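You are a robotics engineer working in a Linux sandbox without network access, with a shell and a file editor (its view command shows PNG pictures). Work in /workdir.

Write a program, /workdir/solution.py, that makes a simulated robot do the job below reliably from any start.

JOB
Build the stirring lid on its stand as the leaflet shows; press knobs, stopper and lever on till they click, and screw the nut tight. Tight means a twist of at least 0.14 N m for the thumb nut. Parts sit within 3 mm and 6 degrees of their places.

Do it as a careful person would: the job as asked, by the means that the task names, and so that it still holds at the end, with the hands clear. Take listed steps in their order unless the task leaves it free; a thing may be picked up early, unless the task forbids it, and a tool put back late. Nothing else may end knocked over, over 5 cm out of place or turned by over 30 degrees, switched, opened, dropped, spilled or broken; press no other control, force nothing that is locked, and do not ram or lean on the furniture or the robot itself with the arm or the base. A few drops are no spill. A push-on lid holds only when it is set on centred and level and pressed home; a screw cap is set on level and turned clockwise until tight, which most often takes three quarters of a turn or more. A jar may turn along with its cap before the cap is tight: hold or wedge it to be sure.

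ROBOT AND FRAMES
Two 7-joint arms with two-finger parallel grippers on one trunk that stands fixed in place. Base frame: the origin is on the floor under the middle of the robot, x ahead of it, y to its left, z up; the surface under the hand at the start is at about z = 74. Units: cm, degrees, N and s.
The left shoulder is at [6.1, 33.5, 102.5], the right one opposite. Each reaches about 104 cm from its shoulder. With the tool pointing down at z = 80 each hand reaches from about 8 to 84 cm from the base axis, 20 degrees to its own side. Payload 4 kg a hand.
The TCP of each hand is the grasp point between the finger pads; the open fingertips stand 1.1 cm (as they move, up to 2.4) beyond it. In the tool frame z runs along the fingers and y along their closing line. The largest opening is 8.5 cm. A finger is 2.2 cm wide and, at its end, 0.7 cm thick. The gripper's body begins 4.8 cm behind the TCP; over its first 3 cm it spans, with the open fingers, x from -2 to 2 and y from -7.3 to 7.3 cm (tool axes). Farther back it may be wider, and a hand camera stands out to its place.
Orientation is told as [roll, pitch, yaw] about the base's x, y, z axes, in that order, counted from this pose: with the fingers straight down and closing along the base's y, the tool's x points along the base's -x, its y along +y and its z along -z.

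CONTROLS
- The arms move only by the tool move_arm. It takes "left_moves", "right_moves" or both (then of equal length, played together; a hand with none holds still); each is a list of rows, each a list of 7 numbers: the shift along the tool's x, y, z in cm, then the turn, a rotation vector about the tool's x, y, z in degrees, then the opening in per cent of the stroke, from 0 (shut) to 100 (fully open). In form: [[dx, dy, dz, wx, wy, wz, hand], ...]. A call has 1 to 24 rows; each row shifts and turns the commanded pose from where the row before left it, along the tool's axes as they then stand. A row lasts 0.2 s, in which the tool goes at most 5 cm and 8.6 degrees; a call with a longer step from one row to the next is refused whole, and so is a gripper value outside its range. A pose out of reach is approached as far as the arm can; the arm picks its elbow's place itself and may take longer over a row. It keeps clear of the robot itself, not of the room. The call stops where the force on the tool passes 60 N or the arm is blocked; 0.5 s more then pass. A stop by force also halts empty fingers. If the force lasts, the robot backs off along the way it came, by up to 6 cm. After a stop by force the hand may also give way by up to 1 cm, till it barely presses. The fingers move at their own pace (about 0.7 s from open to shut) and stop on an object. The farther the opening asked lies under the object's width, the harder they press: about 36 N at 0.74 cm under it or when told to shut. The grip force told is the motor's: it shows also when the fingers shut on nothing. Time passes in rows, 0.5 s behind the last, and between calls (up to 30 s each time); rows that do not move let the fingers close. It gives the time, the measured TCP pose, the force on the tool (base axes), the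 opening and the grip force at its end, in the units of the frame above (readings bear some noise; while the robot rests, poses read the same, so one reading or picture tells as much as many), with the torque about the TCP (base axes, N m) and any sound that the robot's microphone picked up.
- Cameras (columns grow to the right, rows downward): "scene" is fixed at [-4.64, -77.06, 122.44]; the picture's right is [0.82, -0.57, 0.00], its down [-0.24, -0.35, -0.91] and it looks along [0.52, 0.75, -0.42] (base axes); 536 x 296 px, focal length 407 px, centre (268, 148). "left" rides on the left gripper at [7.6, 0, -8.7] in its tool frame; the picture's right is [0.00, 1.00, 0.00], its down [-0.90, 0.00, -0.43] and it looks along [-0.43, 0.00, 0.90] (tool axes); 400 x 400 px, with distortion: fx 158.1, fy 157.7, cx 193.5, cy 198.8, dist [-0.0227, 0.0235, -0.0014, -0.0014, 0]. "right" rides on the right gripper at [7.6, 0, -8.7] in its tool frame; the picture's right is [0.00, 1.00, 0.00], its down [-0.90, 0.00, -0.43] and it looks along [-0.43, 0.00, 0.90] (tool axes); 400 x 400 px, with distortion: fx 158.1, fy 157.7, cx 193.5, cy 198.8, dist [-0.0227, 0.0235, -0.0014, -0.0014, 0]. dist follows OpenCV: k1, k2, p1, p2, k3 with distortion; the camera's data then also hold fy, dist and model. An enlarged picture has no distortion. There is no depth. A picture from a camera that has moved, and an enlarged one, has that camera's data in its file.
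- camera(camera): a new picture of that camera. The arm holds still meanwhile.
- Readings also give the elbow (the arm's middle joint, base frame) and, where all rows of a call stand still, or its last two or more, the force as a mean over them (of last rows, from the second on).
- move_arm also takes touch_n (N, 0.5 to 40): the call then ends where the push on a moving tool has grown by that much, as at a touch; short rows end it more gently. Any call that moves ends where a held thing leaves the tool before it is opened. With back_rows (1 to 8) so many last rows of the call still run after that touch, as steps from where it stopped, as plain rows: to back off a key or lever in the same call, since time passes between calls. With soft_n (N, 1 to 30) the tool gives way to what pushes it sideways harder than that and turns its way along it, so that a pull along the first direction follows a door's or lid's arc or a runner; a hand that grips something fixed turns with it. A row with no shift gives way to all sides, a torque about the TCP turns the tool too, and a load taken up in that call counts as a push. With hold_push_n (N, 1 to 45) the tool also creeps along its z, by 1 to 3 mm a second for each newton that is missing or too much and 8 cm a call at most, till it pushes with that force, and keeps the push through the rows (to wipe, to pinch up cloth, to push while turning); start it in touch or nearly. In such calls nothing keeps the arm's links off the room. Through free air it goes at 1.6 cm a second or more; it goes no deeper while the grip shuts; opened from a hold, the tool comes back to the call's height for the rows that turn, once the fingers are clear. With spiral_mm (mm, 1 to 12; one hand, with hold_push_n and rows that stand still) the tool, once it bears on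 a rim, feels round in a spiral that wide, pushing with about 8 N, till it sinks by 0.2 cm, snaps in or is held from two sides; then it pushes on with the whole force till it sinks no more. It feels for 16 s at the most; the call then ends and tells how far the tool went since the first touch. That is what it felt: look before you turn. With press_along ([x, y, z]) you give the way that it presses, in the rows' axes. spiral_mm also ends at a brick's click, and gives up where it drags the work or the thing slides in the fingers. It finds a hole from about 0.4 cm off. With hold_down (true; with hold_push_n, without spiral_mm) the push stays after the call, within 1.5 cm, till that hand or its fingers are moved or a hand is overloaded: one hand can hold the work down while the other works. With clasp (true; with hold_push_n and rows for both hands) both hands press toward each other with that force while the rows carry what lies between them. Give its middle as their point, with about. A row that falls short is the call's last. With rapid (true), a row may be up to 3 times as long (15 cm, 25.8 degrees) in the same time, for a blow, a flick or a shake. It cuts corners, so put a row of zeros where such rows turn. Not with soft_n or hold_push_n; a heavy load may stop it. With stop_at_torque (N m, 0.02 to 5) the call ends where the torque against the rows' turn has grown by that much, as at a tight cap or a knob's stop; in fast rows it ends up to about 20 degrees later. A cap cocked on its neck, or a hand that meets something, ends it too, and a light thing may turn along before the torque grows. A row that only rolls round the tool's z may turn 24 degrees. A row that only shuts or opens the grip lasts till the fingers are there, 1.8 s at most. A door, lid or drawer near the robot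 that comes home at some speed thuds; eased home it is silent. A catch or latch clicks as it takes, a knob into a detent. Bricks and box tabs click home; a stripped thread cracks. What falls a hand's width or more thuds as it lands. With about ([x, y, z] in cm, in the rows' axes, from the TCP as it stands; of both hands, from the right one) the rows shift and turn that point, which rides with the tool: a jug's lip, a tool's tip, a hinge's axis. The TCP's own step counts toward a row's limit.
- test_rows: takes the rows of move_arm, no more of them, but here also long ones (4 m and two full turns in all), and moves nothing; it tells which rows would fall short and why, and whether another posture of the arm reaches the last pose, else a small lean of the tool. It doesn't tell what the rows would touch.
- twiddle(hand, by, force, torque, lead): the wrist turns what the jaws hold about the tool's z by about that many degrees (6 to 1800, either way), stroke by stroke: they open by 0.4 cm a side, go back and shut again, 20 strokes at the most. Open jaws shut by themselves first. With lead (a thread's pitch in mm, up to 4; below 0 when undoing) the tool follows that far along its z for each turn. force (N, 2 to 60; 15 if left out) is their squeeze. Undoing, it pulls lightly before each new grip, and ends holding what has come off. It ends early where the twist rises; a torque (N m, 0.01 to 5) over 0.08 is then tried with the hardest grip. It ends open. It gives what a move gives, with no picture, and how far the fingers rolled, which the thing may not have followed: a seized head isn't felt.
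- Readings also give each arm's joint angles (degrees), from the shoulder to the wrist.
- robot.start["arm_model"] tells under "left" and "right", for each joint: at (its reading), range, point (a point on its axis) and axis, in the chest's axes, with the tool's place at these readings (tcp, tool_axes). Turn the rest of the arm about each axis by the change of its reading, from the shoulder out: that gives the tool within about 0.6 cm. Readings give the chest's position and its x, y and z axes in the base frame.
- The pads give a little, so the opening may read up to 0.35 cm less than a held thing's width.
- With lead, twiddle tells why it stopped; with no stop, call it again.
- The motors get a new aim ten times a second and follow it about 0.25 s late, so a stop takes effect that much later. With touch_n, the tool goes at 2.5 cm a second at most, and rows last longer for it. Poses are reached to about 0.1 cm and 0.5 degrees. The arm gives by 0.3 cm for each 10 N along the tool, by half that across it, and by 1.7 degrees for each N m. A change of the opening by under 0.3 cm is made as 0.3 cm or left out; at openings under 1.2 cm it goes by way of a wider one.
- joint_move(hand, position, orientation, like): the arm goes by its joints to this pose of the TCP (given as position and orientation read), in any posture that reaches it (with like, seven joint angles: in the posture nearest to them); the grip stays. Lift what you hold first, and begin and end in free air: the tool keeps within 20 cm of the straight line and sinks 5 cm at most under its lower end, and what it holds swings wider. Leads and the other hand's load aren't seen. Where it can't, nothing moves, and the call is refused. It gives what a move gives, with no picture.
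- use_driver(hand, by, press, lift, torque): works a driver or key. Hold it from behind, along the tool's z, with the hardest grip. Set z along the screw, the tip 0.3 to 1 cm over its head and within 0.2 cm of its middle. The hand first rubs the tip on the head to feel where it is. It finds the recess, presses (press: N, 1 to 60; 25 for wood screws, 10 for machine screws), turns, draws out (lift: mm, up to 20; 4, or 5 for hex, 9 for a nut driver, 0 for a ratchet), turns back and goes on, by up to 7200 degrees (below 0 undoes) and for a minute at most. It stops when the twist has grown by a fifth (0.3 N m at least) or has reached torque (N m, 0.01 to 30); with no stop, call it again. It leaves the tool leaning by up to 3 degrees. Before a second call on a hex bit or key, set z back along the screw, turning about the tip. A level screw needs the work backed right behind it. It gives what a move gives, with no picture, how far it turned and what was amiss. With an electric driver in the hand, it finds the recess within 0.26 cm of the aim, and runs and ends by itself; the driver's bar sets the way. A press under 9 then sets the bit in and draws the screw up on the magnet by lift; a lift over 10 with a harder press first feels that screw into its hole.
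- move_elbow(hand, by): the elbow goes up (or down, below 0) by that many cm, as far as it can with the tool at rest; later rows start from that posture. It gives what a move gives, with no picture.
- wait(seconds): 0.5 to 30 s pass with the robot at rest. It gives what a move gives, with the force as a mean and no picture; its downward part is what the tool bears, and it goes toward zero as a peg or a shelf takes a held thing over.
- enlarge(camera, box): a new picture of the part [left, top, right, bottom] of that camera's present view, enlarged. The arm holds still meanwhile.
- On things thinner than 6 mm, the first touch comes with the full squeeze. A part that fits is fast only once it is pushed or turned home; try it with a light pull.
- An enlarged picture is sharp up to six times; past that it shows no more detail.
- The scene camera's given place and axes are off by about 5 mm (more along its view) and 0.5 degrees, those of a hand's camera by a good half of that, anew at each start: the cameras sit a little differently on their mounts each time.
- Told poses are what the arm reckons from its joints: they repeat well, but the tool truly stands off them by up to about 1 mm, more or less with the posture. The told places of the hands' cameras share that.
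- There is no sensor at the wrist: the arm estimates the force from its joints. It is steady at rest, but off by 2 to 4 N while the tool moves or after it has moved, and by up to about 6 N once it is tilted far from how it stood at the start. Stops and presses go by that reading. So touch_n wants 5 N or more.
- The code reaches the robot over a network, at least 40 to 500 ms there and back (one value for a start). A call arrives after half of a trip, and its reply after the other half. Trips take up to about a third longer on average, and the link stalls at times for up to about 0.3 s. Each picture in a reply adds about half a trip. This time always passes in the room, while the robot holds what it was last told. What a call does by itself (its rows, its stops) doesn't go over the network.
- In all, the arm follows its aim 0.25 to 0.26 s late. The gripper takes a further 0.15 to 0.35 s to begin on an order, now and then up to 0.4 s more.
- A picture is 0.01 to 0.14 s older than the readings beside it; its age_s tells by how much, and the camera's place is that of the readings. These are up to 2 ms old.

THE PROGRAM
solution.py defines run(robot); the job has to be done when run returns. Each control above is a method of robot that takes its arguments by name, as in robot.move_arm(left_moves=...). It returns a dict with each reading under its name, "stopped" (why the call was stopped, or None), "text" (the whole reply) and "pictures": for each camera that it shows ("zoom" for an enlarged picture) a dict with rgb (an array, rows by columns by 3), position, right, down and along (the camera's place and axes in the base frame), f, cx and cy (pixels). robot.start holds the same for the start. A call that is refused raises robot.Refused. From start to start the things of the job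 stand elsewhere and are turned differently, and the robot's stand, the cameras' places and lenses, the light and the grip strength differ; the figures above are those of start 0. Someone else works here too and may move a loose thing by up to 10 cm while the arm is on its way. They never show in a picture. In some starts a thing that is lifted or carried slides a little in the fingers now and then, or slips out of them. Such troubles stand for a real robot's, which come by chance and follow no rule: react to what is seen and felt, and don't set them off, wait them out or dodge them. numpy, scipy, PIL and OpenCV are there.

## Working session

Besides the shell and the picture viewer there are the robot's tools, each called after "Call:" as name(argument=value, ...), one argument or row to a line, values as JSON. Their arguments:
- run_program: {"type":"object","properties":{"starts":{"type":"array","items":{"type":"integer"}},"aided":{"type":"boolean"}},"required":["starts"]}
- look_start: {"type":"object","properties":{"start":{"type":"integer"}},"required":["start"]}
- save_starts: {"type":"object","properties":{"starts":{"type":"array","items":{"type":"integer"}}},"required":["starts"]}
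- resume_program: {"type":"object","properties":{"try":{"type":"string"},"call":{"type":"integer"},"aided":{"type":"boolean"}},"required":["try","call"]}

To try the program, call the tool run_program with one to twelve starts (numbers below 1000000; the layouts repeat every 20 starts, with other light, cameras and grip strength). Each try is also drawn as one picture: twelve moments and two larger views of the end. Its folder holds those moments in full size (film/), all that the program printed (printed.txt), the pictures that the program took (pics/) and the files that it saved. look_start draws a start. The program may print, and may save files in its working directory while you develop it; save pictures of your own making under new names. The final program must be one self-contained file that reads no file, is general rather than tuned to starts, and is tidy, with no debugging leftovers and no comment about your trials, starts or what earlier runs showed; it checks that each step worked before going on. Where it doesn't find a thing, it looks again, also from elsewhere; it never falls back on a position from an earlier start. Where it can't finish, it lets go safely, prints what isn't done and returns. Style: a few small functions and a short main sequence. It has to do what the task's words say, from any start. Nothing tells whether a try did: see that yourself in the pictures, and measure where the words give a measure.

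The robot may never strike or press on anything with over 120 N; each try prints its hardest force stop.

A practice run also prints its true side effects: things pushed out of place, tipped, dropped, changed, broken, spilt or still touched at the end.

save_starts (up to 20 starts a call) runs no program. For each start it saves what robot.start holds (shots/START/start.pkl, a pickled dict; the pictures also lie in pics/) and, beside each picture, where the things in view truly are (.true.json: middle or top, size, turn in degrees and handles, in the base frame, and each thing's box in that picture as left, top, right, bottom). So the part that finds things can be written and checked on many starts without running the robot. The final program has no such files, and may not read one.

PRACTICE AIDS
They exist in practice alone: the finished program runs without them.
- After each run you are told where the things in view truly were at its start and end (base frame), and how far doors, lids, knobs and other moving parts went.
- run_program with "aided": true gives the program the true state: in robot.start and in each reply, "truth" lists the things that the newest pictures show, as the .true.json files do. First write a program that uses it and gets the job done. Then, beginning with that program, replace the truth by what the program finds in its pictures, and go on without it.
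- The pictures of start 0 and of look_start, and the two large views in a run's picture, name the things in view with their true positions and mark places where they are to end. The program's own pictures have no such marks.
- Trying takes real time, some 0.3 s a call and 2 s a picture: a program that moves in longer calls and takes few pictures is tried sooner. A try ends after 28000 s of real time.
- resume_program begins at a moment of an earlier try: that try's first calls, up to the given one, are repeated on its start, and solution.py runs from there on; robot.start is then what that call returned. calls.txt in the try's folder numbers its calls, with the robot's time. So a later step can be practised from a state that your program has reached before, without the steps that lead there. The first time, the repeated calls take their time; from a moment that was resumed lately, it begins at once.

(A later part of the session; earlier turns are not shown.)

```bash
cd /workdir; cat src/e_parts.py src/f_find.py
```

```text
# ------------------------------------------------------------------------------------------ parts

class Kind:
    """What is known of a sort of thing: its shape, its symmetry, how it may lie and where to hold it.

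    A grip is (middle, closing axis, width, half sizes of the touched patch); the first is the best.
    `rests` are the tilts in which it lies on a flat top, upright first; `leans` are others it may have.
    `hole` is the radius of a blind hole in its underside, if only that tells its two ends apart.
    """

    def __init__(self, name, shape, spins=1, flips=False, rests=(), leans=(), grips=(), hole=0.0, stands=()):
        self.name, self.shape, self.grips, self.hole = name, shape, grips, hole
        self.round = spins > 4
        self.rests, self.leans = [np.eye(4), *rests], list(leans)
        self.stands = stands or self.rests
        self.flip = shift(z=shape.corners[:, 2].max() + shape.corners[:, 2].min()) @ turn(X, 180)
        self.symmetries = np.array([turn(Z, 360 * spin / spins) @ flip for spin in range(spins)
                                    for flip in [np.eye(4), self.flip][:1 + flips]])

    def nearest(self, pose, other):
        """Of all poses that look like one pose, that which is turned least from another."""
        alike = pose @ self.symmetries
        pose = alike[(alike[:, :3, :3] * other[:3, :3]).sum(axis=(1, 2)).argmax()]
        return pose @ turn(Z, difference(pose, other)[5] * self.round)


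def turned(name, pieces, width, band, flips=False, hole=0.0, **looks):
    """A round part, held by a band of its side or from end to end."""
    shape = Shape(pieces, 0.1, **looks)
    height, (low, high) = 2 * shape.middle[2], band
    return Kind(name, shape, 24, flips, hole=hole, rests=[turn(Y, tilt) for tilt in (90, 180)[:2 - flips]],
                leans=[turn(Y, tilt) for tilt in (45, 135)[:2 - flips]],
                stands=[turn(Y, tilt) for tilt in ((0, 15, 30, 90) if width > 1.3 * height else (0, 90))],
                grips=[((0, 0, (low + high) / 2), Y, width, (0, 0, (high - low) / 2)),
                       ((0, 0, height / 2), Z, height, (width / 4, width / 4, 0))])


def pin(colour, radius, bottom, top, at=(0, 0)):
    return lathe(colour, (radius, bottom), (radius, top - 0.12), (radius - 0.08, top), at=at, sides=16)


def radial_grips(height, width, half):
    return [((0, 0, height), turn(Z, yaw)[:3, 1], width, (0, 0, half)) for yaw in range(0, 180, 30)]


PAIR = (-1, 1)
SIDES = [turn(X, 90), turn(X, -90), turn(X, 180)]
KNOB_PINS = [(3.0, 3.8), (-3.0, 3.8), (-3.0, -3.8), (3.0, -3.8)]

STAND = Kind("stand", Shape([
    block("slate", (-7.24, 9.72), (-6.98, 6.98), (0, 1.0), 0.06), *hoop("white", 5.02, 5.75, 8.13, 8.15),
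    *[block("yellow", (6.3, 7.28), (1.24 * side, 1.8 * side), (8.15, 8.9)) for side in PAIR],
    block("", (6.3, 7.28), (-1.8, 1.8), (1.0, 8.15)), rod("", 1.0, 1.0, 2.9, sides=12),
    *[block("", (2.3 * side, 3.3 * side), (-0.8, 0.8), (1.0, 4.2)) for side in PAIR],
    *[rod("", 0.3, 1.0, 7.6, (3.8 * x, 3.8 * y), 8) for x in PAIR for y in PAIR]], 0.4, creases=False))
SMALL_BOARD = Kind("board of small parts", Shape([
    block("wood", (-10.95, 10.95), (-10.95, 10.95), (0, 1.2), 0.05), rod("dark", 0.75, 1.2, 1.95, (3.46, -7.8), 16),
    *[rod("", 0.25, 1.2, 2.05, (-7.53, y), 12) for y in (-7.8, -2.6, 2.6, 7.8)],
    rod("", 0.36, 1.2, 2.4, (-2.03, 2.6), 12), rod("", 0.26, 1.2, 2.25, (-2.03, -2.6), 12),
    block("", (1.96, 4.96), (7.2, 8.4), (1.2, 1.9)), block("", (7.77, 9.15), (-5, -4), (1.2, 2.4))], 0.5, creases=False))
LARGE_BOARD = Kind("board of large parts", Shape([
    block("wood", (-12.7, 12.7), (-11.45, 11.45), (0, 1.2), 0.05), rod("dark", 0.88, 1.2, 3.25, (7.7, -4.97), 16),
    *[block("", (5.0, 10.4), (y - 0.3, y + 0.3), (1.2, 2.0)) for y in (3.45, 8.25)]], 0.5, creases=False))
LEAFLET = Kind("leaflet", Shape([block("white", (0, 0.3), (-21.3, 21.3), (z, z + 2)).moved(turn(Y, 29))
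                                 for z in range(0, 34, 2)], 1.5, creases=False))

PADDLE = Kind("paddle", Shape([
    block("white", (-3.58, 3.58), (-0.15, 0.15), (2.35, 5.2), 0.05), rod("white", 0.6, 2.4, 5.7, sides=16),
    lathe("white", (0.4, 12.6), (0.4, 13.3), (0.3, 13.5), sides=16), rod("", 0.39, 0, 12.7, sides=16)], 0.15, sheen=0.3),
    spins=2, leans=[turn(X, 90)], grips=radial_grips(11.6, 0.8, 1.5))
LID = Kind("lid", Shape([
    rod("white", 5.9, 0.7, 1.3, sides=48), block("white", (5.7, 11.2), (-1.1, 1.1), (0.8, 1.8), 0.1),
    rod("white", 1.1, 1.2, 2.1), rod("white", 0.7, 1.2, 2.1, (0, 3.6), 24), rod("", 4.95, 0, 0.7),
    *[pin("white", 0.3, 1.2, 2.3, at) for at in KNOB_PINS], pin("white", 0.35, 1.2, 2.5, (4.6, 0)),
    pin("white", 0.25, 1.7, 2.8, (9.2, 0)), block("dark", (-5.2, -3.2), (-1, 1), (1.89, 1.9)),
    block("", (-5.7, -2.5), (-1.5, 1.5), (1.2, 1.5)),
    *[block("", (-5.75, -2.45), (1.5 * side, 1.78 * side), (1.2, 2.3)) for side in PAIR],
    *[block("", (1.55 * side - 4.1, 1.75 * side - 4.1), (-1.4, 1.4), (1.2, 2.1)) for side in PAIR]], 0.2),
    grips=radial_grips(1.7, 2.2, 0.4) + [((9.8, 0, 1.3), Y, 2.2, (1.0, 0, 0.4))])
KNOB = turned("knob", [lathe("blue", (0.79, 0.53), (0.79, 1.73), (0.58, 1.95)), rod("blue", 0.755, 0, 0.7)],
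              1.5, (0.2, 1.75), hole=0.33)
STOPPER = turned("stopper", [lathe("white", (0.655, 0.75), (0.655, 2.07), (0.53, 2.18)),
                             lathe("white", (0.29, 0), (0.38, 0.16), (0.38, 0.75))], 1.3, (0.8, 2.05))
SHUTTER = Kind("shutter", Shape([
    block("dark", (-1.5, 1.5), (-1.4, 1.4), (0, 0.3)), block("dark", (-0.83, 0.83), (-0.58, 0.58), (0.2, 1.6)),
    pin("dark", 0.24, 1.5, 2.5)], 0.12), spins=2, leans=[turn(axis, tilt) for axis in (X, Y) for tilt in (60, 120)],
    grips=[((0, 0, 1.0), Y, 1.2, (0.8, 0, 0.55)), ((0, 0, 1.0), X, 1.7, (0, 0.55, 0.55))])
SHORT_SPRING = turned("short spring", [rod("gold coil", 0.46, 0.02, 1.13)], 1.0, (0.05, 1.1), flips=True, creases=False)
LEVER = Kind("lever", Shape([
    rod("red", 0.8, 0, 2.2), pin("red", 0.245, 2.1, 3.0), block("red", (0.5, 2.37), (-0.69, 0.69), (1.21, 2.08), 0.06),
    block("red", (2.25, 5.78), (-0.88, 0.88), (1.84, 2.38), 0.06)], 0.15),
    rests=[turn(Y, 20.3), *SIDES[:2]], leans=SIDES[2:], stands=[turn(Y, 20.3), *SIDES[:2]],
    grips=[((0, 0, 1.2), Y, 1.6, (0, 0, 0.95)), ((2.5, 0, 1.8), X, 6.6, (0, 0.3, 0.5))])
SEAL = turned("seal", [rod("orange", 0.96, 0, 0.8)], 1.9, (0, 0.8), flips=True)
LONG_SPRING = turned("long spring", [rod("steel coil", 0.64, 0.08, 1.72)], 1.4, (0.1, 1.7), flips=True, creases=False)
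LINK = Kind("link frame", Shape([
    *[rod("yellow", 0.66, 0, 0.7, (4.35 * end, 0), 24) for end in PAIR],
    *[beam("yellow", (3.95 * x, 0.41 * y), (2.2 * x, 1.9 * y), 0.38, 0, 0.68) for x in PAIR for y in PAIR],
    *[beam("yellow", (-2.2, 1.9 * y), (2.2, 1.9 * y), 0.38, 0, 0.68) for y in PAIR]], 0.25),
    spins=2, flips=True, leans=SIDES[:1], grips=[((0, 0, 0.35), Y, 4.2, (1.5, 0, 0.35))])
WASHER = turned("washer", [rod("yellow", 1.06, 0, 0.4)], 2.1, (0, 0.4), flips=True, sheen=0.55)
BAR = Kind("drive bar", Shape([
    rod("green", 0.9, 0, 1.0), block("green", (-2.96, 2.96), (-0.37, 0.37), (0.01, 0.99))], 0.15),
    spins=2, flips=True, leans=SIDES[:1],
    grips=[((0, 0, 0.5), Y, 1.8, (0, 0, 0.5)), ((0, 0, 0.5), X, 6.0, (0, 0.35, 0.45))])
NUT = turned("thumb nut", [lathe("dark", (1.19, 0), (1.22, 1.5), (0.85, 1.68))], 2.4, (0.1, 1.5), hole=0.42, sheen=0.55)

FIXTURES = [STAND, SMALL_BOARD, LARGE_BOARD, LEAFLET]
PLAINEST_FIRST = [LID, LINK, PADDLE, LEVER, BAR, KNOB, SEAL, WASHER, SHUTTER, NUT, STOPPER, LONG_SPRING, SHORT_SPRING]

Seat = collections.namedtuple("Seat", "kind base pose lead click", defaults=[False])
SEATS = [
    Seat(PADDLE, STAND, shift(z=1.0), 1.9),
    Seat(LID, STAND, shift(z=7.48), 7.0),
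    *[Seat(KNOB, LID, shift(*at, 1.3), 1.0, click=True) for at in KNOB_PINS],
    Seat(STOPPER, LID, shift(0, 3.6, 1.35), 0.75, click=True),
    Seat(SHUTTER, LID, shift(-4.1, 0, 1.9), 0.4),
    Seat(SHORT_SPRING, LID, shift(9.2, 0, 1.8), 1.0),
    Seat(LEVER, LID, shift(4.6, 0, 1.3), 1.2, click=True),
    Seat(SEAL, LID, shift(z=2.1), 4.9),
    Seat(LONG_SPRING, LID, shift(z=2.9), 4.1),
    Seat(LINK, LID, shift(0.25, 0, 3.5), 0.9),
    Seat(WASHER, LID, shift(z=4.7), 2.3),
    Seat(BAR, LID, shift(z=5.1), 1.9),
    Seat(NUT, LID, shift(z=6.1), 0.9)]


class Thing:
    """A thing on the table and where it was last seen."""

    def __init__(self, kind, pose=None):
        self.kind, self.shape, self.pose = kind, kind.shape, pose
        self.fitted = False

    @property
    def middle(self):
        return apply(self.pose, self.shape.middle)


def hand_boxes(width):
    """Boxes round the gripper in the tool frame: the fingertips, the knuckles, and all that is behind them."""
    half, tip = width / 2, fingertip(width)
    tips = [((-1.1, half, tip - 3.75), (1.1, half + 0.68, tip)), ((-0.8, half, tip - 3.75), (0.8, half + 1.35, tip - 0.45))]
    knuckles = [((-1.95, half + 0.3, tip - 7.0), (1.95, half + 3.3, tip - 3.7))]
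    rest = [((-2.0, 0, -10.0), (2.0, 7.3, -4.5)), ((-5.2, 0, -13.0), (3.8, 3.8, -7.9)), ((3.8, 0, -11.7), (10.2, 2.0, -7.9)),
            ((-4.5, 0, -17.0), (8.3, 4.5, -13.0)), ((-4.7, 0, -37.0), (4.7, 4.7, -17.0))]
    return np.array(tips), np.array(knuckles), np.array(rest)


@functools.cache
def hand_points(width):
    """Points over the surfaces of the fingertips, of the knuckles and of the rest of the hand."""
    def cover(boxes, spacing):
        found = []
        for low, high in boxes:
            axes = [np.linspace(a, b, int((b - a) / spacing) + 2) for a, b in zip(low, high)]
            grid = np.stack(np.meshgrid(*axes), axis=-1).reshape(-1, 3)
            found.append(grid[((grid == low) | (grid == high)).any(axis=1)])
        return np.vstack(found + [points * [1, -1, 1] for points in found])

    return [cover(boxes, spacing) for boxes, spacing in zip(hand_boxes(width), (0.45, 0.9, 2.2))]


class Relief:
    """How high things stand over each spot of the table, as they are and widened by three margins."""

    CORNER, CELL, SIZE = np.array([5.0, -90.0]), 0.1, (1900, 950)
    EXACT, TIGHT, EASY, LOOSE = range(4)

    def __init__(self, things, table):
        exact = np.full(self.SIZE, table, np.float32)
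        pieces = [apply(thing.pose, piece.corners) for thing in things for piece in thing.shape.pieces]
        for corners in sorted(pieces, key=lambda corners: corners[:, 2].max()):
            cells = (16 * (corners[:, :2] - self.CORNER) / self.CELL).astype(np.int32)
            cv2.fillConvexPoly(exact, cv2.convexHull(cells), float(corners[:, 2].max()), cv2.LINE_4, 4)
        discs = [cv2.getStructuringElement(cv2.MORPH_ELLIPSE, (size, size)) for size in (3, 9)]
        self.maps = [exact, *[cv2.dilate(exact, disc) for disc in discs], cv2.dilate(exact, np.ones((23, 23)))]

    def height(self, points, margin):
        cells = np.rint((points[..., :2] - self.CORNER) / self.CELL).astype(int)
        return self.maps[margin][np.clip(cells[..., 1], 0, self.SIZE[0] - 1), np.clip(cells[..., 0], 0, self.SIZE[1] - 1)]

    def gaps(self, tools, points, margin):
        """For each pose of the tool, how far the lowest of its points is above what lies under it."""
        spread = points @ tools[:, :3, :3].transpose(0, 2, 1) + tools[:, None, :3, 3]
        return (spread[..., 2] - self.height(spread, margin)).min(axis=1)


# ---------------------------------------------------------------------------------- telling things

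CROSS = 0.5 * np.array([0 * X, X, -X, Y, -Y])


def candidates(kind, views, level, blockers=()):
    """Places where the pictures show a patch of a kind's colour and about its size."""
    own = np.vstack([piece.corners for piece in kind.shape.pieces if piece.colour == kind.shape.colours[0]])
    radius = np.sort(np.ptp(own, axis=0))[1] / 2
    found = []
    for view in views:
        eye = view.camera[:3, 3]
        shrink = min(4 * (eye[2] - level) / (radius * view.focal), 1.0)
        like = cv2.resize(view.likeness(kind.shape.colours[0]), None, fx=shrink, fy=shrink, interpolation=cv2.INTER_AREA)
        blob = cv2.GaussianBlur(like, (0, 0), 2.5) - cv2.GaussianBlur(like, (0, 0), 6.0)
        for row, column in np.argwhere((blob == cv2.dilate(blob, np.ones((7, 7)))) & (blob > 0.06)):
            ray = view.ray((np.array([column, row]) + 0.5) / shrink - 0.5)
            point = eye + ray * (level - eye[2]) / ray[2]
            if ray[2] < -0.4 and view.shows(point + CROSS, blockers).sum() > 3:
                found.append((blob[row, column], point))
    places = []
    for _, point in sorted(found, key=lambda pair: -pair[0]):
        if all(np.linalg.norm(point - other) > max(radius, 1.0) for other in places):
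            places.append(point)
    return places


def attitudes(kind, tilt):
    """A tilt turned to every heading that makes a difference."""
    if kind.round and abs(tilt[2, 2]) > 0.99:
        return [tilt]
    return [turn(Z, yaw) @ tilt for yaw in range(0, 360, 15 if kind.shape.radius < 4 else 6)]


def hole_shows(kind, pose, views, blockers):
    """Evidence that the end which the pose takes for the underside is the one with the hole."""
    circle = np.array([turn(Z, yaw)[:3, 0] for yaw in range(0, 360, 20)])
    radius, evidence = kind.shape.corners[:, 0].max(), 0.0
    for view, (sign, end) in itertools.product(views, ((1, pose), (-1, pose @ kind.flip))):
        facing = unit(view.camera[:3, 3] - end[:3, 3]) @ -end[:3, 2]
        inner, outer = apply(end, 0.5 * kind.hole * circle), apply(end, 0.72 * radius * circle)
        if facing > 0.3 and view.shows(inner, blockers).all():
            shade = [np.median(np.log(sample(view.smooth, view.project(ring)[None]).sum(axis=2) + 10))
                     for ring in (inner, outer[view.shows(outer, blockers)])]
            evidence += sign * facing ** 2 * np.clip(shade[1] - shade[0] - 0.15, -0.2, 0.3)
    return evidence


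def seated(kind, pose, views, relief, blockers):
    """Fits a thing without changing its tilt, set down on the top that it is nearest to."""
    pose, _ = fit(kind.shape, pose, views, LEVEL, reach=0.5, blockers=blockers)
    corners = apply(pose, kind.shape.corners)
    foot = corners[:, 2].min()
    drops = relief.height(corners[corners[:, 2] < foot + 0.05], Relief.EXACT) - foot
    drop = drops[abs(drops).argmin()]
    if abs(drop) > 0.35:
        return pose, fit(kind.shape, pose, views, LEVEL, reach=0.2, blockers=blockers)[1] - 0.15
    return fit(kind.shape, shift(z=drop) @ pose, views, SLIDING, reach=0.2, blockers=blockers)


def recognise(kind, middle, views, slack, relief, blockers):
    """The likeliest pose of a thing of this kind near a point, and how well it explains the pictures."""
    ranked = [match(kind.shape, attitudes(kind, tilt), middle, views, slack) for tilt in kind.rests + kind.leans]
    best = max(ranks[0][0] for ranks in ranked)
    if best < 0.3:
        return ranked[0][0][1], 0.0
    tried = []
    for number, ranks in enumerate(ranked):
        rivals = [rank for rank in ranks if np.linalg.norm(difference(ranks[0][1], rank[1])[3:]) > 50]
        for score, pose in ranks[:1] + rivals[:3 * (not kind.round)]:
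            if score < 0.85 * best:
                continue
            if number < len(kind.rests):
                tried.append(seated(kind, pose, views, relief, blockers))
            pose, share = fit(kind.shape, pose, views, blockers=blockers)
            tried.append((pose, share - 0.12))
    pose, share = max(tried, key=lambda pair: pair[1])
    return pose, share * ramp(best, 0.2, 0.6)
```

```bash
cd /workdir; cat src/g_move.py src/h_survey.py
```

```text
# ------------------------------------------------------------------------------------ moving about

TOOL_TURNS = np.array([turn(Z, yaw) @ turn(Y, pitch) @ DOWN for yaw in range(0, 360, 15) for pitch in (0, -15, 15, -30, 30)])


class Bench:
    """The two arms, and what is known of the things on the table."""

    def __init__(self, robot):
        readings = dict(robot.start)
        self.arms = [Arm(robot, side, readings) for side in ("left", "right")]
        self.table, self.unseen = 74.0, 15.0
        self.things, self.reliefs = [], {}

    def seat_pose(self, seat):
        return self.one(seat.base).pose @ seat.pose

    def all(self, kind):
        return [thing for thing in self.things if thing.kind is kind]

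    def one(self, kind):
        return self.all(kind)[0]

    def around(self, *without):
        return [thing for thing in self.things if thing.pose is not None and thing not in without]

    def blockers(self, *without):
        held = [(arm.held.shape, arm.pose @ arm.hold) for arm in self.arms if arm.held and arm.held not in without]
        return [(thing.shape, thing.pose) for thing in self.around(*without)] + held

    def relief(self, *without):
        """The heights of all but some things; until the parts are known, room is kept for the tallest."""
        things = self.around(*without)
        key = (self.table + self.unseen, *[thing.pose.tobytes() for thing in things])
        if key not in self.reliefs:
            self.reliefs = {key: Relief(things, key[0])}
        return self.reliefs[key]

    def headroom(self, arm, tools):
        """How far the hand and its load stay over everything, at each of some poses."""
        points = [*hand_points(round(arm.width, 1))]
        if arm.held:
            points.append(apply(arm.hold, arm.held.shape.corners[::3]))
        return self.relief().gaps(np.asarray(tools), np.vstack(points), Relief.LOOSE)


def raised(pose, height):
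    return shift(z=height) @ pose


def park(bench, arm):
    home = np.array([38, 46 * arm.outward, bench.table + 38])
    if np.linalg.norm(arm.pose[:3, 3] - home) > 3:
        poses = [shift(*home) @ turn(Z, yaw) @ DOWN for yaw in range(0, 360, 20)]
        go(bench, arm, min(filter(arm.posture, poses), key=lambda pose: arm.posture(pose)[1]))


def travel(bench, arm, goal):
    """Brings a hand to a pose, with the other one out of the way."""
    for other in bench.arms:
        if other is not arm:
            park(bench, other)
    if not go(bench, arm, goal):
        park(bench, arm)
        if not go(bench, arm, goal):
            arm.shunned.append(goal)
            raise Trouble("the hand does not get to a pose")


def go(bench, arm, goal):
    """Rises as far as the way needs, crosses over, and comes straight down on the goal; tells if it got there."""
    now, final = arm.pose, arm.posture(goal)
    if final is None:
        return False
    cross = cross_straight if abs(final[0] - arm.reading("joint angles")).max() < 35 else cross_by_joints
    lifts = [[(lift, raised(pose, lift)) for lift in (0, 1.5, 3, 5, 8, 11, 15, 20, 26)] for pose in (now, goal)]
    ends = [[(lift, pose) for lift, pose in end if bench.headroom(arm, [pose])[0] > 1.2 and (not lift or arm.posture(pose))]
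            for end in lifts]
    for (_, up), (_, over) in sorted(itertools.product(*ends), key=lambda pair: pair[0][0] + pair[1][0]):
        if cross(bench, arm, up, over, goal):
            miss = difference(arm.pose, goal)
            return np.linalg.norm(miss[:3]) < 0.5 and np.linalg.norm(miss[3:]) < 3
    return False


def cross_straight(bench, arm, up, over, goal):
    way = difference(up, over)
    if bench.headroom(arm, [stepped(up, way * share) for share in np.linspace(0, 1, 30)]).min() < 1.0:
        return False
    arm.move(*[corner for corner, end in ((up, arm.pose), (over, goal)) if distance(corner, end) > 0.2], goal)
    return True


def cross_by_joints(bench, arm, up, over, goal):
    first, last = arm.kinematics.follow(arm.reading("joint angles"), up), arm.posture(over)[0]
    room = bench.headroom(arm, [arm.kinematics.pose(joints) for joints in np.linspace(first, last, 40)])
    if room.min() < 1.0 or room[8:-8].min() < 2.0:
        return False
    if distance(arm.pose, up) > 0.2:
        arm.move(up)
    first = arm.reading("joint angles")
    stages = int((abs(last - first) / [45, 45, 45, 45, 45, 45, 110]).max()) + 1
    for joints in np.linspace(first, last, stages + 1)[1:-1]:
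        arm.swing_to(arm.kinematics.pose(joints), joints)
    arm.swing_to(over, last)
    arm.move(goal)
    return True


def viewpoint(bench, arm, target, direction, span, yaw=None):
    """The handiest clear pose in which the camera looks at a target from a direction, or None."""
    direction = unit(np.array(direction, float))
    sights = -direction @ TOOL_TURNS[:, :3, :3]
    ahead, aside = np.degrees([np.arctan2(-sights[:, 0], sights[:, 2]), np.arcsin(sights[:, 1])])
    options = []
    for tool in TOOL_TURNS[(ahead > -10) & (ahead < 27) & (abs(aside) < 35)]:
        turning = np.linalg.norm(difference(arm.pose, tool)[3:]) if yaw is None else abs(wrapped(heading(-tool[:3, 0]) - yaw))
        for extra in (0, 3, 6, 10):
            pose = placed(tool, target + (span + extra) * direction - tool[:3, :3] @ CAMERA[:3, 3])
            options.append((turning / 50 + angle(tool[:3, 2], -Z) / 25 + extra / 3, pose))
    best = np.inf, None
    for cost, pose in sorted(options, key=lambda option: option[0]):
        posture = cost < best[0] and bench.headroom(arm, [pose])[0] > 1.5 and arm.posture(pose)
        if posture and cost + posture[1] < best[0]:
            best = cost + posture[1], pose
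    return best[1]


def look_from(bench, arm, target, radius, directions, span):
    """Pictures of a target from those of the directions that the hand can take."""
    views = []
    for direction in directions:
        pose = viewpoint(bench, arm, target, direction, span)
        if pose is not None:
            travel(bench, arm, pose)
            views.append(arm.look(target, radius))
    return views


# --------------------------------------------------------------------------------------- surveying

def camera_over(bench, x, y, height, yaw=0.0):
    return shift(x, y, bench.table + height) @ turn(Z, yaw) @ DOWN @ shift(*-CAMERA[:3, 3])


def oblongs(view, colour, level, size):
    """Poses of the patches of a colour, at a height, that have about the size of an oblong."""
    grid = np.stack(np.meshgrid(np.arange(15, 80, 0.25), np.arange(-70, 70, 0.25), level, indexing="ij"), axis=-1)[:, :, 0]
    mask = (sample(view.likeness(colour), view.project(grid)) > 0.4) & view.shows(grid, through_fingers=True)
    mask = cv2.morphologyEx(mask.astype(np.uint8), cv2.MORPH_OPEN, np.ones((3, 3)))
    for gap in (1, 7):
        closed = cv2.morphologyEx(mask, cv2.MORPH_CLOSE, np.ones((gap, gap)))
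        for contour in cv2.findContours(closed, cv2.RETR_EXTERNAL, cv2.CHAIN_APPROX_SIMPLE)[0]:
            middle, sides, yaw = cv2.minAreaRect(grid[contour[:, 0, 1], contour[:, 0, 0], :2].astype(np.float32))
            for quarter in range(4):
                if abs(np.roll(sides, quarter) - size).max() < 2.6:
                    yield shift(*middle) @ turn(Z, yaw + 90 * quarter)


def find_fixture(bench, kind, views, skew=180):
    """Finds the stand or a board by the slab that it has on the table, turned no more than so far."""
    slab = kind.shape.pieces[0]
    low, high = slab.corners.min(axis=0), slab.corners.max(axis=0)
    found = [(IDENTITY, 0.0)]
    for view in views:
        for pose in oblongs(view, slab.colour, bench.table + high[2], (high - low)[:2]):
            pose = pose @ shift(*-(low + high)[:2] / 2, bench.table)
            if abs(heading(pose[:3, 0])) <= skew:
                found.append(fit(kind.shape, pose, views, np.multiply(SLIDING, 2), reach=1.5, blockers=bench.blockers()))
    pose, share = max(found, key=lambda pair: pair[1])
    if share > 0.45:
        bench.things.append(Thing(kind, pose))
    return share > 0.45


def find_leaflet(bench, views):
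    behind = shift(*bench.one(STAND).pose[:3, 3]) @ shift(11.5)
    tries = [fit(LEAFLET.shape, behind @ shift(y=aside) @ turn(Z, yaw), views, (3, 3, 0.001, 0.01, 0.01, 8), reach=2.0)
             for aside in (-6, -3, 0, 3, 6) for yaw in (-5, 5)]
    bench.things = [thing for thing in bench.things if thing.kind is not LEAFLET]
    bench.things.append(Thing(LEAFLET, max(tries, key=lambda pair: pair[1])[0]))


def find_stand(bench):
    for arm, x, y in zip(bench.arms * 2, (40, 40, 32, 32), (8, -5, 22, -20)):
        travel(bench, arm, camera_over(bench, x, y, 45))
        view = arm.panorama()
        if find_fixture(bench, STAND, [view]):
            return find_leaflet(bench, [view])
    raise Trouble("the stand is not to be seen")


def fingertip_views(bench, arm):
    """Pictures of those fingertips that stand out against the bare table."""
    eye, found = (arm.pose @ CAMERA)[:3, 3], []
    for tip in apply(arm.pose, [(1, 4.5 * side, 0) for side in PAIR]):
        behind = eye + (tip - eye) * (bench.table - eye[2]) / (tip[2] - eye[2])
        ahead, aside, _ = behind - bench.one(STAND).pose[:3, 3]
        if -21 < ahead < 8 and abs(aside) > 13:
            found.append(arm.look(tip, 1))
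    return found


def calibrate(bench, arm):
    """Finds how a camera sits on its hand, and its colour cast, from pictures of the stand and of the fingers."""
    stand = bench.one(STAND)
    target, views, tips = apply(stand.pose, [0, 0, 4]), [], []
    for yaw, lean in ((0, (0, -0.5)), (0, (0, 0.5)), (45, (-0.5, 0)), (90, (-0.3, 0)), (165, (0.1, 0)), (270, (-0.3, 0.1))):
        pose = viewpoint(bench, arm, target, (*lean, 1), 25, yaw * arm.outward)
        if pose is not None:
            travel(bench, arm, pose)
            views.append(arm.look(target, 12))
            tips += fingertip_views(bench, arm)
    return fit_mount(arm, stand, views, tips)


def fit_mount(arm, stand, views, tips):
    """Lays the stand and the fingers on the pictures by moving the camera on its hand; gives the share that agrees."""
    first, step = stand.pose, np.zeros(15)
    plate = apply(first, [[(x, y, 1.0) for x in np.linspace(-6, 9, 12) for y in (-6, 6)]])
    colour = np.median(np.hstack([sample(view.smooth, view.project(plate)) for view in views])[0], axis=0)
    arm.balance = np.array([0.92, 1.0, 1.065]) * colour[1] / colour
    for extra, rise, reach in (([], 0.05, 1.2), ([], 0.05, 0.6), (tips, 0.15, 0.25), (tips, 0.15, 0.2)):
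        def place(step):
            arm.skew = turn(step[12:])
            arm.mount = stepped(inverse(CAMERA) @ arm.skew @ CAMERA, step[:6])
            return [stepped(first, step[6:12])] * len(views) + [view.tool for view in extra]

        sightings = [(STAND.shape, view) for view in views] + [(fingers(view.width), view) for view in extra]
        spread = (0.25, 0.25, 0.4, 0.3, 0.3, 0.3, 1, 1, rise, 0.01, 0.01, 5, 0.15, 0.15, 0.4)
        step, share = adjust(sightings, place, spread, reach, step=step)
    stand.pose = place(step)[0]
    return share


def overlook(bench, arm, offsets, height):
    """Panoramas of an arm's side of the table, from places ahead of the stand and outward of it."""
    views, (x, y) = [], bench.one(STAND).pose[:2, 3]
    for ahead, outward in offsets:
        for yaw in (0, 15, -15, 30, -30):
            pose = camera_over(bench, x + ahead, y + outward * arm.outward, height, yaw)
            if arm.posture(pose) and bench.headroom(arm, [pose])[0] > 1.5:
                travel(bench, arm, pose)
                views.append(arm.panorama())
                break
    return views


def taken(bench, point):
    """Whether a part that is already known, or the leaflet, fills this point."""
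    behind = apply(inverse(bench.one(LEAFLET).pose), point)
    return (behind[0] > 0.5 * behind[2] and abs(behind[1]) < 22) or any(
        piece.holds(apply(inverse(thing.pose), point), 0.3)
        for thing in bench.around() if thing.kind not in FIXTURES for piece in thing.shape.pieces)


def sightings(bench, kind, views, floor):
    """Yields the pose and the share of each likely sight of a kind of part that lies about as high as a floor."""
    offset = kind.shape.pieces[0].corners.mean(axis=0) - kind.shape.middle
    points = candidates(kind, views, floor + kind.shape.middle[2] + offset[2],
                        bench.blockers(*bench.all(SMALL_BOARD), *bench.all(LARGE_BOARD)))
    if kind is PADDLE and bench.all(LARGE_BOARD):
        points.insert(0, apply(bench.one(LARGE_BOARD).pose, (7.7, -4.97, 5.0)))
    for point in itertools.islice((point for point in points if not taken(bench, point)), 8):
        seeing = sorted((view for view in views if view.shows(point[None])[0]),
                        key=lambda view: angle(view.camera[:3, 3] - point, Z))
        if seeing:
            yield recognise(kind, point - offset * Z, seeing[:2], 1.3 + np.linalg.norm(offset[:2]),
                            bench.relief(), bench.blockers())


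def take_stock(bench, views, kinds, floor):
    """Looks through panoramas for the parts whose places are not known."""
    for kind in kinds:
        wanted, doubtful = [thing for thing in bench.all(kind) if thing.pose is None], []
        for pose, share in sightings(bench, kind, views, floor) if wanted else ():
            if share < 0.55:
                doubtful.append((pose, share))
            elif not taken(bench, apply(pose, kind.shape.middle)):
                wanted.pop().pose = pose
            if not wanted:
                break
        for pose, share in sorted(doubtful, key=lambda pair: -pair[1]):
            if wanted and share > 0.3 and not taken(bench, apply(pose, kind.shape.middle)):
                wanted.pop().pose = pose


def survey(bench):
    """Finds the stand, sets the cameras right by it, and finds the boards, the leaflet and the parts."""
    find_stand(bench)
    views = []
    for arm, board, height in zip(bench.arms, (LARGE_BOARD, SMALL_BOARD), (40, 30)):
        calibrate(bench, arm)
        bench.table = bench.one(STAND).pose[2, 3]
        side = overlook(bench, arm, ((-10, 16), (-10, 32)), height)
        find_fixture(bench, board, side, 45)
        views += side
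    find_leaflet(bench, views)
    bench.things += [Thing(seat.kind) for seat in SEATS]
    bench.unseen = 0.0
    take_stock(bench, views, PLAINEST_FIRST, bench.table + 1.0)


def search(bench, thing):
    """Looks for a part that is not where it was: near there, then all over both sides of the table."""
    last, (x, y), thing.pose = thing.middle if thing.pose is not None else None, bench.one(STAND).pose[:2, 3], None
    places = [(-10, -16), (-10, -32), (-10, 16), (-10, 32), (-16, -8), (-4, -44), (-16, -44), (-16, 8), (-4, 44), (-2, -8)]
    if last is not None:
        places = [(min(last[0] - x - 4, -4), last[1] - y)] + places
    for ahead, aside in places:
        for arm in sorted(bench.arms, key=lambda arm: -arm.outward * (y + aside)):
            views = overlook(bench, arm, [(ahead, (aside + side) * arm.outward) for side in (-6, 6)], 32)
            if len(views) == 2:
                take_stock(bench, views, [thing.kind], bench.table + 1.0)
                break
        if thing.pose is not None:
            return
    raise Trouble(f"the {thing.kind.name} is not to be seen")


def examine(bench, arm, thing):
    """Looks closely at a loose part from several sides; tells whether it is still there."""
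    kind, middle = thing.kind, thing.middle
    radius, span = kind.shape.radius + 2.0, 17 + kind.shape.radius
    views = look_from(bench, arm, middle, radius, [(-0.1, 0.6, 1), (-0.55, 0, 1), (-0.1, -0.6, 1)], span)
    if len(views) < 2:
        views += look_from(bench, arm, middle, radius, [(0, 0, 1), (0.4, 0, 1)], span)
    if len(views) < 2:
        return False
    pose, share = recognise(kind, middle, views, 1.5, bench.relief(thing), bench.blockers(thing))
    if share < 0.35:
        return False
    thing.pose = pose
    if kind.hole and not hole_is_down(bench, arm, thing, views):
        thing.pose = pose @ kind.flip
    return True


def hole_is_down(bench, arm, thing, views):
    """Looks at the ends of a part until it is plain whether the hole is in the end taken for its underside."""
    axis = unit(thing.pose[:3, 2] * [1, 1, 0])
    for side, veer in itertools.product((0, 25, -25), (0, 180)):
        evidence = hole_shows(thing.kind, thing.pose, views, bench.blockers(thing))
        if abs(evidence) > 0.06:
            break
        views = views + look_from(bench, arm, thing.middle, 2.0, [apply(turn(Z, side + veer), axis) + 0.9 * Z], 18)
    return evidence > 0
```

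```bash
cd /workdir; cat src/i_plan.py src/j_work.py
```

```text
# --------------------------------------------------------------------------------------- planning

Reach = collections.namedtuple("Reach", "cost part opening")
Plan = collections.namedtuple("Plan", "cost arm grasp width start end")


@functools.cache
def grasps(kind):
    """All ways to lay the pads on a kind of part: poses of the tool in its frame, widths, and how poor each hold is."""
    grid = np.array(list(itertools.product((-0.8, -0.4, 0, 0.4, 0.8), repeat=3)))
    beyond, aside = np.array(list(itertools.product([*np.arange(-0.3, 0.75, 0.1), 1.0, 1.5], np.arange(-0.9, 1, 0.15)))).T
    tools, widths, costs = [], [], []
    for (middle, axis, width, half), side, pitch in itertools.product(kind.grips, (0, 180), range(0, 360, 15)):
        facing = shift(*middle) @ swing(Y, axis) @ turn(Z, side) @ turn(Y, pitch)
        patch = (grid * half) @ facing[:3, :3]
        inside = np.minimum(1.1 - abs(patch[:, :1] - aside), beyond - patch[:, 2:])
        covered, deepest = np.mean(inside > 0, axis=0), inside.max(axis=0)
        cost = 2 * (1 - covered) + 1.5 * np.clip(0.7 - deepest, 0, None) + 0.4 * abs(aside) + 0.05 * beyond
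        good = (covered > 0.35) & (deepest > 0.28)
        moved = np.repeat(facing[None], good.sum(), axis=0)
        moved[:, :3, 3] = apply(facing, np.column_stack([aside, 0 * aside, beyond - fingertip(width)])[good])
        tools.append(moved)
        widths.append(np.full(len(moved), width))
        costs.append(cost[good] + 0.8 * (width != kind.grips[0][2]))
    return np.concatenate(tools), np.concatenate(widths), np.concatenate(costs)


def fits_in_hand(kind, grasp, width):
    """Whether the hand, closed on a part or a little open, meets it nowhere else."""
    points = apply(inverse(grasp), np.vstack([kind.shape.corners, kind.shape.points]))
    points[:, 1] = abs(points[:, 1])
    boxes = np.vstack([*hand_boxes(width + 0.25), *hand_boxes(width + 1.2)])
    return not ((points[:, None] > boxes[:, 0] - 0.07) & (points[:, None] < boxes[:, 1] + 0.07)).all(axis=2).any()


def tilt_costs(parts, tools, limit, scale):
    """For each grasp on each pose of a part: the cost of the hand's lean, if it closes about level."""
    ups = parts[:, 2, :3].T
    tilt, slope = np.degrees(np.arccos(np.clip(-tools[:, :3, 2] @ ups, -1, 1))), abs(tools[:, :3, 1] @ ups)
    return np.where((tilt < limit) & (slope < 0.22), (tilt / scale) ** 2 + 8 * slope, np.inf)


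def clear_reaches(relief, parts, costs, grasp, width):
    """Those poses of a part in which the hand has room to close on it, the cheapest first."""
    usable = np.isfinite(costs)
    parts, costs = parts[usable], costs[usable]
    usable = relief.gaps(parts @ grasp, hand_points(width)[0], Relief.EXACT) > 0.1
    found = []
    for opening, penalty in ((width + 1.2, 0.0), (max(width + 0.6, 1.4), 0.5)) if usable.any() else ():
        tips, knuckles, rest = hand_points(round(opening, 1))
        clear = usable.copy()
        for points, margin, least in ((tips, Relief.TIGHT, 0.1), (knuckles, Relief.EASY, 0.3), (rest, Relief.LOOSE, 0.8)):
            clear[clear] = relief.gaps(parts[clear] @ grasp, points, margin) > least
        cramped = sum(relief.gaps(parts[clear] @ grasp, tips, margin) < 0.1 for margin in (Relief.EASY, Relief.LOOSE))
        found += [Reach(cost, part, opening) for cost, part in zip(costs[clear] + penalty + np.array([0, 0.15, 1.2])[cramped], parts[clear])]
    return sorted(found, key=lambda reach: reach.cost)


def handiest(arm, reaches, grasp, lift, known):
    """The reach that suits an arm best, with the cost of its posture added."""
    best = Reach(np.inf, None, None)
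    for reach in reaches:
        if reach.cost >= best.cost:
            break
        tool = reach.part @ grasp
        key = (arm.side, *np.rint(tool[:3, :3] * 20).flat, *np.rint(tool[:3, 3] / 2))
        if key not in known:
            postures = [arm.posture(tool), arm.posture(raised(tool, lift))]
            known[key] = 0.4 * max(posture[1] for posture in postures) if all(postures) else np.inf
        best = min(best, reach._replace(cost=reach.cost + known[key]), key=lambda reach: reach.cost)
    return best


def plan_move(bench, thing, goals, lean, lift, arms, centred=False):
    """The best way to take a part and bring it to one of some poses, with the hand leaning no more than so far there."""
    kind, relief = thing.kind, bench.relief(thing)
    tools, widths, costs = grasps(kind)
    if centred:
        costs = np.where(np.linalg.norm(tools[:, :2, 3], axis=1) < 0.01, costs, np.inf)
    pose = thing.pose
    if kind.round and abs(pose[2, 2]) < 0.999:
        pose = pose @ turn(Z, heading(pose[2, :2]))
    starts, ends = pose @ kind.symmetries, np.concatenate([goal @ kind.symmetries for goal in goals])
    _, first, facing = np.unique(tools[:, :3, :3].round(3).reshape(-1, 9), axis=0, return_index=True, return_inverse=True)
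    taking, leaving = tilt_costs(starts, tools[first], 68, 45), tilt_costs(ends, tools[first], lean, 0.6 * lean)
    bounds = costs + (taking.min(axis=1) + leaving.min(axis=1))[facing]
    best, known, patience = Plan(np.inf, *[None] * 5), {}, 80
    for n in np.argsort(bounds):
        if bounds[n] >= best.cost or patience == 0:
            break
        takes = clear_reaches(relief, starts, taking[facing[n]], tools[n], widths[n])
        leaves = takes and fits_in_hand(kind, tools[n], widths[n]) and clear_reaches(
            relief, ends, leaving[facing[n]], tools[n], widths[n])
        for arm in arms if leaves else ():
            start, end = handiest(arm, takes, tools[n], 4.0, known), handiest(arm, leaves, tools[n], lift, known)
            if costs[n] + start.cost + end.cost < best.cost:
                best = Plan(costs[n] + start.cost + end.cost, arm, tools[n], widths[n], start, end)
        patience -= bool(leaves and best.arm)
    return best if best.arm else None


def free_spots(bench, thing):
    """Places on the bare table in front of the stand with the most room round them."""
    spots = bench.one(STAND).pose[:3, 3] + [(ahead, aside, 0) for ahead in (-13.5, -17) for aside in (0, 4, -4, 8)]
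    round_about = np.array([(x, y, 0) for x in np.arange(-5, 5.1) for y in np.arange(-5, 5.1)])
    filled = bench.relief(thing).height(spots[:, None] + round_about, Relief.LOOSE) > bench.table + 0.3
    room = np.where(filled, np.linalg.norm(round_about, axis=1), 5.0).min(axis=1).clip(None, 5.0)
    return spots[np.argsort(-room, kind="stable")[:3]]


def plan_regrasp(bench, thing):
    """A way to set a part down on the bare table, upright or else with its top toward the robot, for a better hold."""
    kind, spots = thing.kind, free_spots(bench, thing)
    upright = [[turn(Z, yaw) @ tilt for yaw in range(0, 360, 360 if kind.round and tilt[2, 2] > 0.99 else 30)]
               for tilt in kind.stands if tilt[2, 2] > 0.5]
    lying = [[turn(Z, yaw - heading(tilt[:3, 2])) @ tilt for tilt in kind.stands if tilt[2, 2] < 0.5 for yaw in yaws]
             for yaws in ((165, 180, 195), range(0, 360, 30))]
    for turns, spot in itertools.product(filter(None, upright + lying), spots):
        goals = [placed(pose, spot - apply(pose, kind.shape.middle) * [1, 1, 0] - apply(pose, kind.shape.corners)[:, 2].min() * Z)
                 for pose in turns]
        plan = plan_move(bench, thing, goals, 68, 3.0, bench.arms)
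        if plan:
            return plan
    raise Trouble(f"the {kind.name} lies where it cannot be taken")


# --------------------------------------------------------------------------------------- handling

TIGHT = 0.22
PITCH = 1.25


def lower(arm, goal, touch=6.0, pace=0.25):
    """Goes down to a pose unless something is touched first; gives how far above it the hand is."""
    arm.move(goal, pace=pace, touch_n=touch)
    return arm.pose[2, 3] - goal[2, 3]


def press(arm, force, **options):
    """Bears straight down with a force; gives what the robot tells of it."""
    down = -Z @ arm.pose[:3, :3]
    return arm.rows(np.zeros((3, 6)), hold_push_n=force, press_along=down.tolist(), **options)["text"]


def locate(bench, thing):
    """Makes sure of where and how a loose part lies, and looks for it if it is gone."""
    for _ in range(3):
        if thing.pose is not None:
            side = 1 if thing.middle[1] > 0 else -1
            if any(examine(bench, arm, thing) for arm in bench.arms[::side]):
                return
        search(bench, thing)
    raise Trouble(f"the {thing.kind.name} cannot be made out")


def glance(bench, arm, thing, pose):
    """Where a part that should be at a pose is seen from where the hand is, and how well."""
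    view = arm.look(apply(pose, thing.shape.middle), thing.shape.radius + 1.0)
    seen, share = fit(thing.shape, pose, [view], SLIDING, blockers=bench.blockers(thing))
    return thing.kind.nearest(seen, pose), share


def close_on(bench, thing, plan):
    """Closes the fingers on a part, after a last look at it from just above."""
    arm = plan.arm
    arm.grip(plan.start.opening)
    travel(bench, arm, raised(plan.start.part @ plan.grasp, 4.0))
    seen, share = glance(bench, arm, thing, plan.start.part)
    if share < 0.3 or np.linalg.norm(apply(seen, thing.shape.middle) - thing.middle) > 0.5:
        raise Trouble(f"the {thing.kind.name} is not where it was")
    tool = seen @ plan.grasp
    arm.move(raised(tool, 2.5))
    if lower(arm, tool) > 0.2:
        arm.move(raised(tool, 4.0))
        raise Trouble(f"the fingers met something beside the {thing.kind.name}")
    arm.grip(plan.width - 0.3 if thing.kind is SEAL else 0)
    ahead, _, deeper = difference(arm.pose, tool)[:3]
    arm.held, arm.hold, arm.gripped = thing, shift(ahead, 0, deeper) @ inverse(plan.grasp), arm.width
    thing.pose = None
    if not -0.35 < arm.width - plan.width < 0.25:
        let_go(arm, plan.start.opening)
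        raise Trouble(f"the {thing.kind.name} was not gripped as planned")


def take(bench, thing, plan):
    close_on(bench, thing, plan)
    plan.arm.move(raised(plan.arm.pose, 3.5), pace=1.0)
    check_hold(bench, plan.arm)


def check_hold(bench, arm):
    """Looks at the part in the fingers and corrects where it is taken to be."""
    thing, pose = arm.held, arm.pose @ arm.hold
    if arm.width < arm.gripped - 0.4:
        thing.pose, arm.held = raised(pose, bench.table - pose[2, 3]), None
        raise Trouble(f"the {thing.kind.name} slipped out of the fingers")
    middle = apply(pose, thing.shape.middle)
    view = arm.look(middle, thing.shape.radius + 0.5)
    ray, across = unit(middle - view.camera[:3, 3]), arm.pose[:3, 1]
    axes = frame(unit(np.cross(across, ray)), across, np.cross(unit(np.cross(across, ray)), across), middle)
    seen, share = fit(thing.shape, pose, [view], (0.5, 0.05, 0.005, 0.05, 0.2, 0.05), axes, reach=0.3)
    if share > 0.5:
        arm.hold = inverse(arm.pose) @ seen
    return share


def let_go(arm, opening):
    """Opens the fingers and lifts them clear."""
    arm.held.pose, arm.held = arm.pose @ arm.hold, None
    arm.grip(opening)
    arm.move(raised(arm.pose, 4.0), pace=1.0)


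def set_down(bench, plan):
    arm = plan.arm
    travel(bench, arm, raised(plan.end.part @ inverse(arm.hold), 3.0))
    check_hold(bench, arm)
    tool = plan.end.part @ inverse(arm.hold)
    arm.move(raised(tool, 0.7))
    lower(arm, raised(tool, -0.15), pace=0.12)
    let_go(arm, plan.end.opening)


def fetch(bench, thing, seat):
    """Takes a part so that it can go straight down on its seat, standing it up on the table first if need be."""
    for _ in range(6):
        locate(bench, thing)
        screwed = thing.kind is NUT
        plan = plan_move(bench, thing, [bench.seat_pose(seat)], 5 if screwed else 22, seat.lead + 2.5, bench.arms, screwed)
        if plan:
            take(bench, thing, plan)
            return plan
        plan = plan_regrasp(bench, thing)
        take(bench, thing, plan)
        set_down(bench, plan)
    raise Trouble(f"the {thing.kind.name} does not stay upright")


def sight_base(bench, arm, seat):
    """Looks at what a part goes on, and corrects its place."""
    base = bench.one(seat.base)
    view = arm.look(apply(base.pose, base.shape.middle), base.shape.radius)
    pose, share = fit(base.shape, base.pose, [view], SLIDING, reach=0.3, blockers=bench.blockers(base))
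    if share > 0.3:
        base.pose = pose


def put_away(bench, arm):
    """Sets down on the bare table what a hand holds, lying as it does in the fingers."""
    thing = arm.held
    lift = next(lift for lift in range(1, 30) if bench.headroom(arm, [raised(arm.pose, lift)])[0] > 1.0)
    arm.move(raised(arm.pose, lift), pace=0.5)
    outline = np.vstack([apply(arm.hold, thing.shape.corners), *hand_points(round(arm.width + 1.2, 1))])
    options = []
    for spot, yaw in itertools.product(free_spots(bench, thing), range(0, 360, 30)):
        tool = turn(Z, yaw) @ arm.pose
        tool = shift(*(spot - apply(tool @ arm.hold, thing.shape.middle))) @ tool
        lift = -bench.relief().gaps(tool[None], outline, Relief.EASY)[0]
        if arm.posture(raised(tool, lift)) and arm.posture(raised(tool, lift + 3)):
            options.append((lift + 0.1 * arm.posture(raised(tool, lift))[1], raised(tool, lift)))
    if options:
        tool = min(options, key=lambda option: option[0])[1]
        travel(bench, arm, raised(tool, 3.0))
        lower(arm, raised(tool, -0.15))
    let_go(arm, arm.width + 1.2)


def screw_down(arm):
    """Turns the nut down its thread until the wrist feels that it is tight and it turns no more."""
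    tight = 0
    for _ in range(6):
        reply = arm.call("twiddle", hand=arm.side, by=720, force=15, torque=TIGHT, lead=PITCH)
        arm.opening = arm.width
        tight += "rose to the torque" in reply["text"]
        if tight == 2:
            return
    raise Trouble("the thumb nut does not get tight")


def insert(bench, seat, plan):
    """Brings the part in hand over its seat and down on it."""
    arm = plan.arm
    spin = inverse(bench.seat_pose(seat)) @ plan.end.part

    def tool_at(height):
        return raised(bench.seat_pose(seat) @ spin @ inverse(arm.hold), height)

    def sink(height):
        return lower(arm, raised(arm.pose, tool_at(height)[2, 3] - arm.pose[2, 3]), pace=0.15)

    travel(bench, arm, tool_at(seat.lead + 2.5))
    for _ in range(3):
        for height in (seat.lead + 0.6, seat.lead + 0.3):
            sight_base(bench, arm, seat)
            check_hold(bench, arm)
            arm.move(tool_at(height))
        entered = max(seat.lead - 0.8, 0.0)
        short = lower(arm, tool_at(entered), pace=0.15)
        if short > 0.33:
            press(arm, 8.0, spiral_mm=4.0)
            short = sink(entered)
        if seat.kind is NUT or short < 0.45 and sink(0.0) < 0.45:
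            break
        arm.move(raised(arm.pose, tool_at(seat.lead + 1.5)[2, 3] - arm.pose[2, 3]), pace=0.5)
    else:
        raise Trouble(f"the {seat.kind.name} does not go down on its seat")
    if seat.click and not any("snap" in press(arm, force) for force in (22.0, 32.0, 42.0)):
        raise Trouble(f"the {seat.kind.name} does not click")
    if seat.kind is NUT:
        screw_down(arm)
    let_go(arm, plan.end.opening)


def straighten(bench, arm, thing, seat):
    """Turns a part that is free to swivel on its pin back into line."""
    for _ in range(3):
        thing.pose, _ = glance(bench, arm, thing, thing.pose)
        goal = thing.kind.nearest(bench.seat_pose(seat), thing.pose)
        askew = difference(thing.pose, goal)[5]
        if abs(askew) < 2.0:
            return
        plan = plan_move(bench, thing, [goal], 22, 4.0, bench.arms)
        if not plan:
            break
        arm = plan.arm
        close_on(bench, thing, plan)
        arm.move(thing.kind.nearest(arm.pose @ arm.hold, goal) @ turn(Z, askew) @ inverse(thing.kind.nearest(arm.pose @ arm.hold, goal)) @ arm.pose)
        let_go(arm, plan.start.opening)
    raise Trouble(f"the {thing.kind.name} stands askew")


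def install(bench, seat):
    for _ in range(5):
        thing = min((thing for thing in bench.all(seat.kind) if not thing.fitted),
                    key=lambda thing: np.inf if thing.pose is None else -thing.pose[2, 2])
        try:
            plan = fetch(bench, thing, seat)
            insert(bench, seat, plan)
            sight_base(bench, plan.arm, seat)
            glance(bench, plan.arm, thing, bench.seat_pose(seat))
            thing.fitted, thing.pose = True, bench.seat_pose(seat)
            if seat.kind is NUT:
                straighten(bench, plan.arm, bench.one(BAR), SEATS[-2])
            return
        except Trouble:
            for arm in bench.arms:
                if arm.held:
                    put_away(bench, arm)
    raise Trouble(f"the {seat.kind.name} is not in its place")
```

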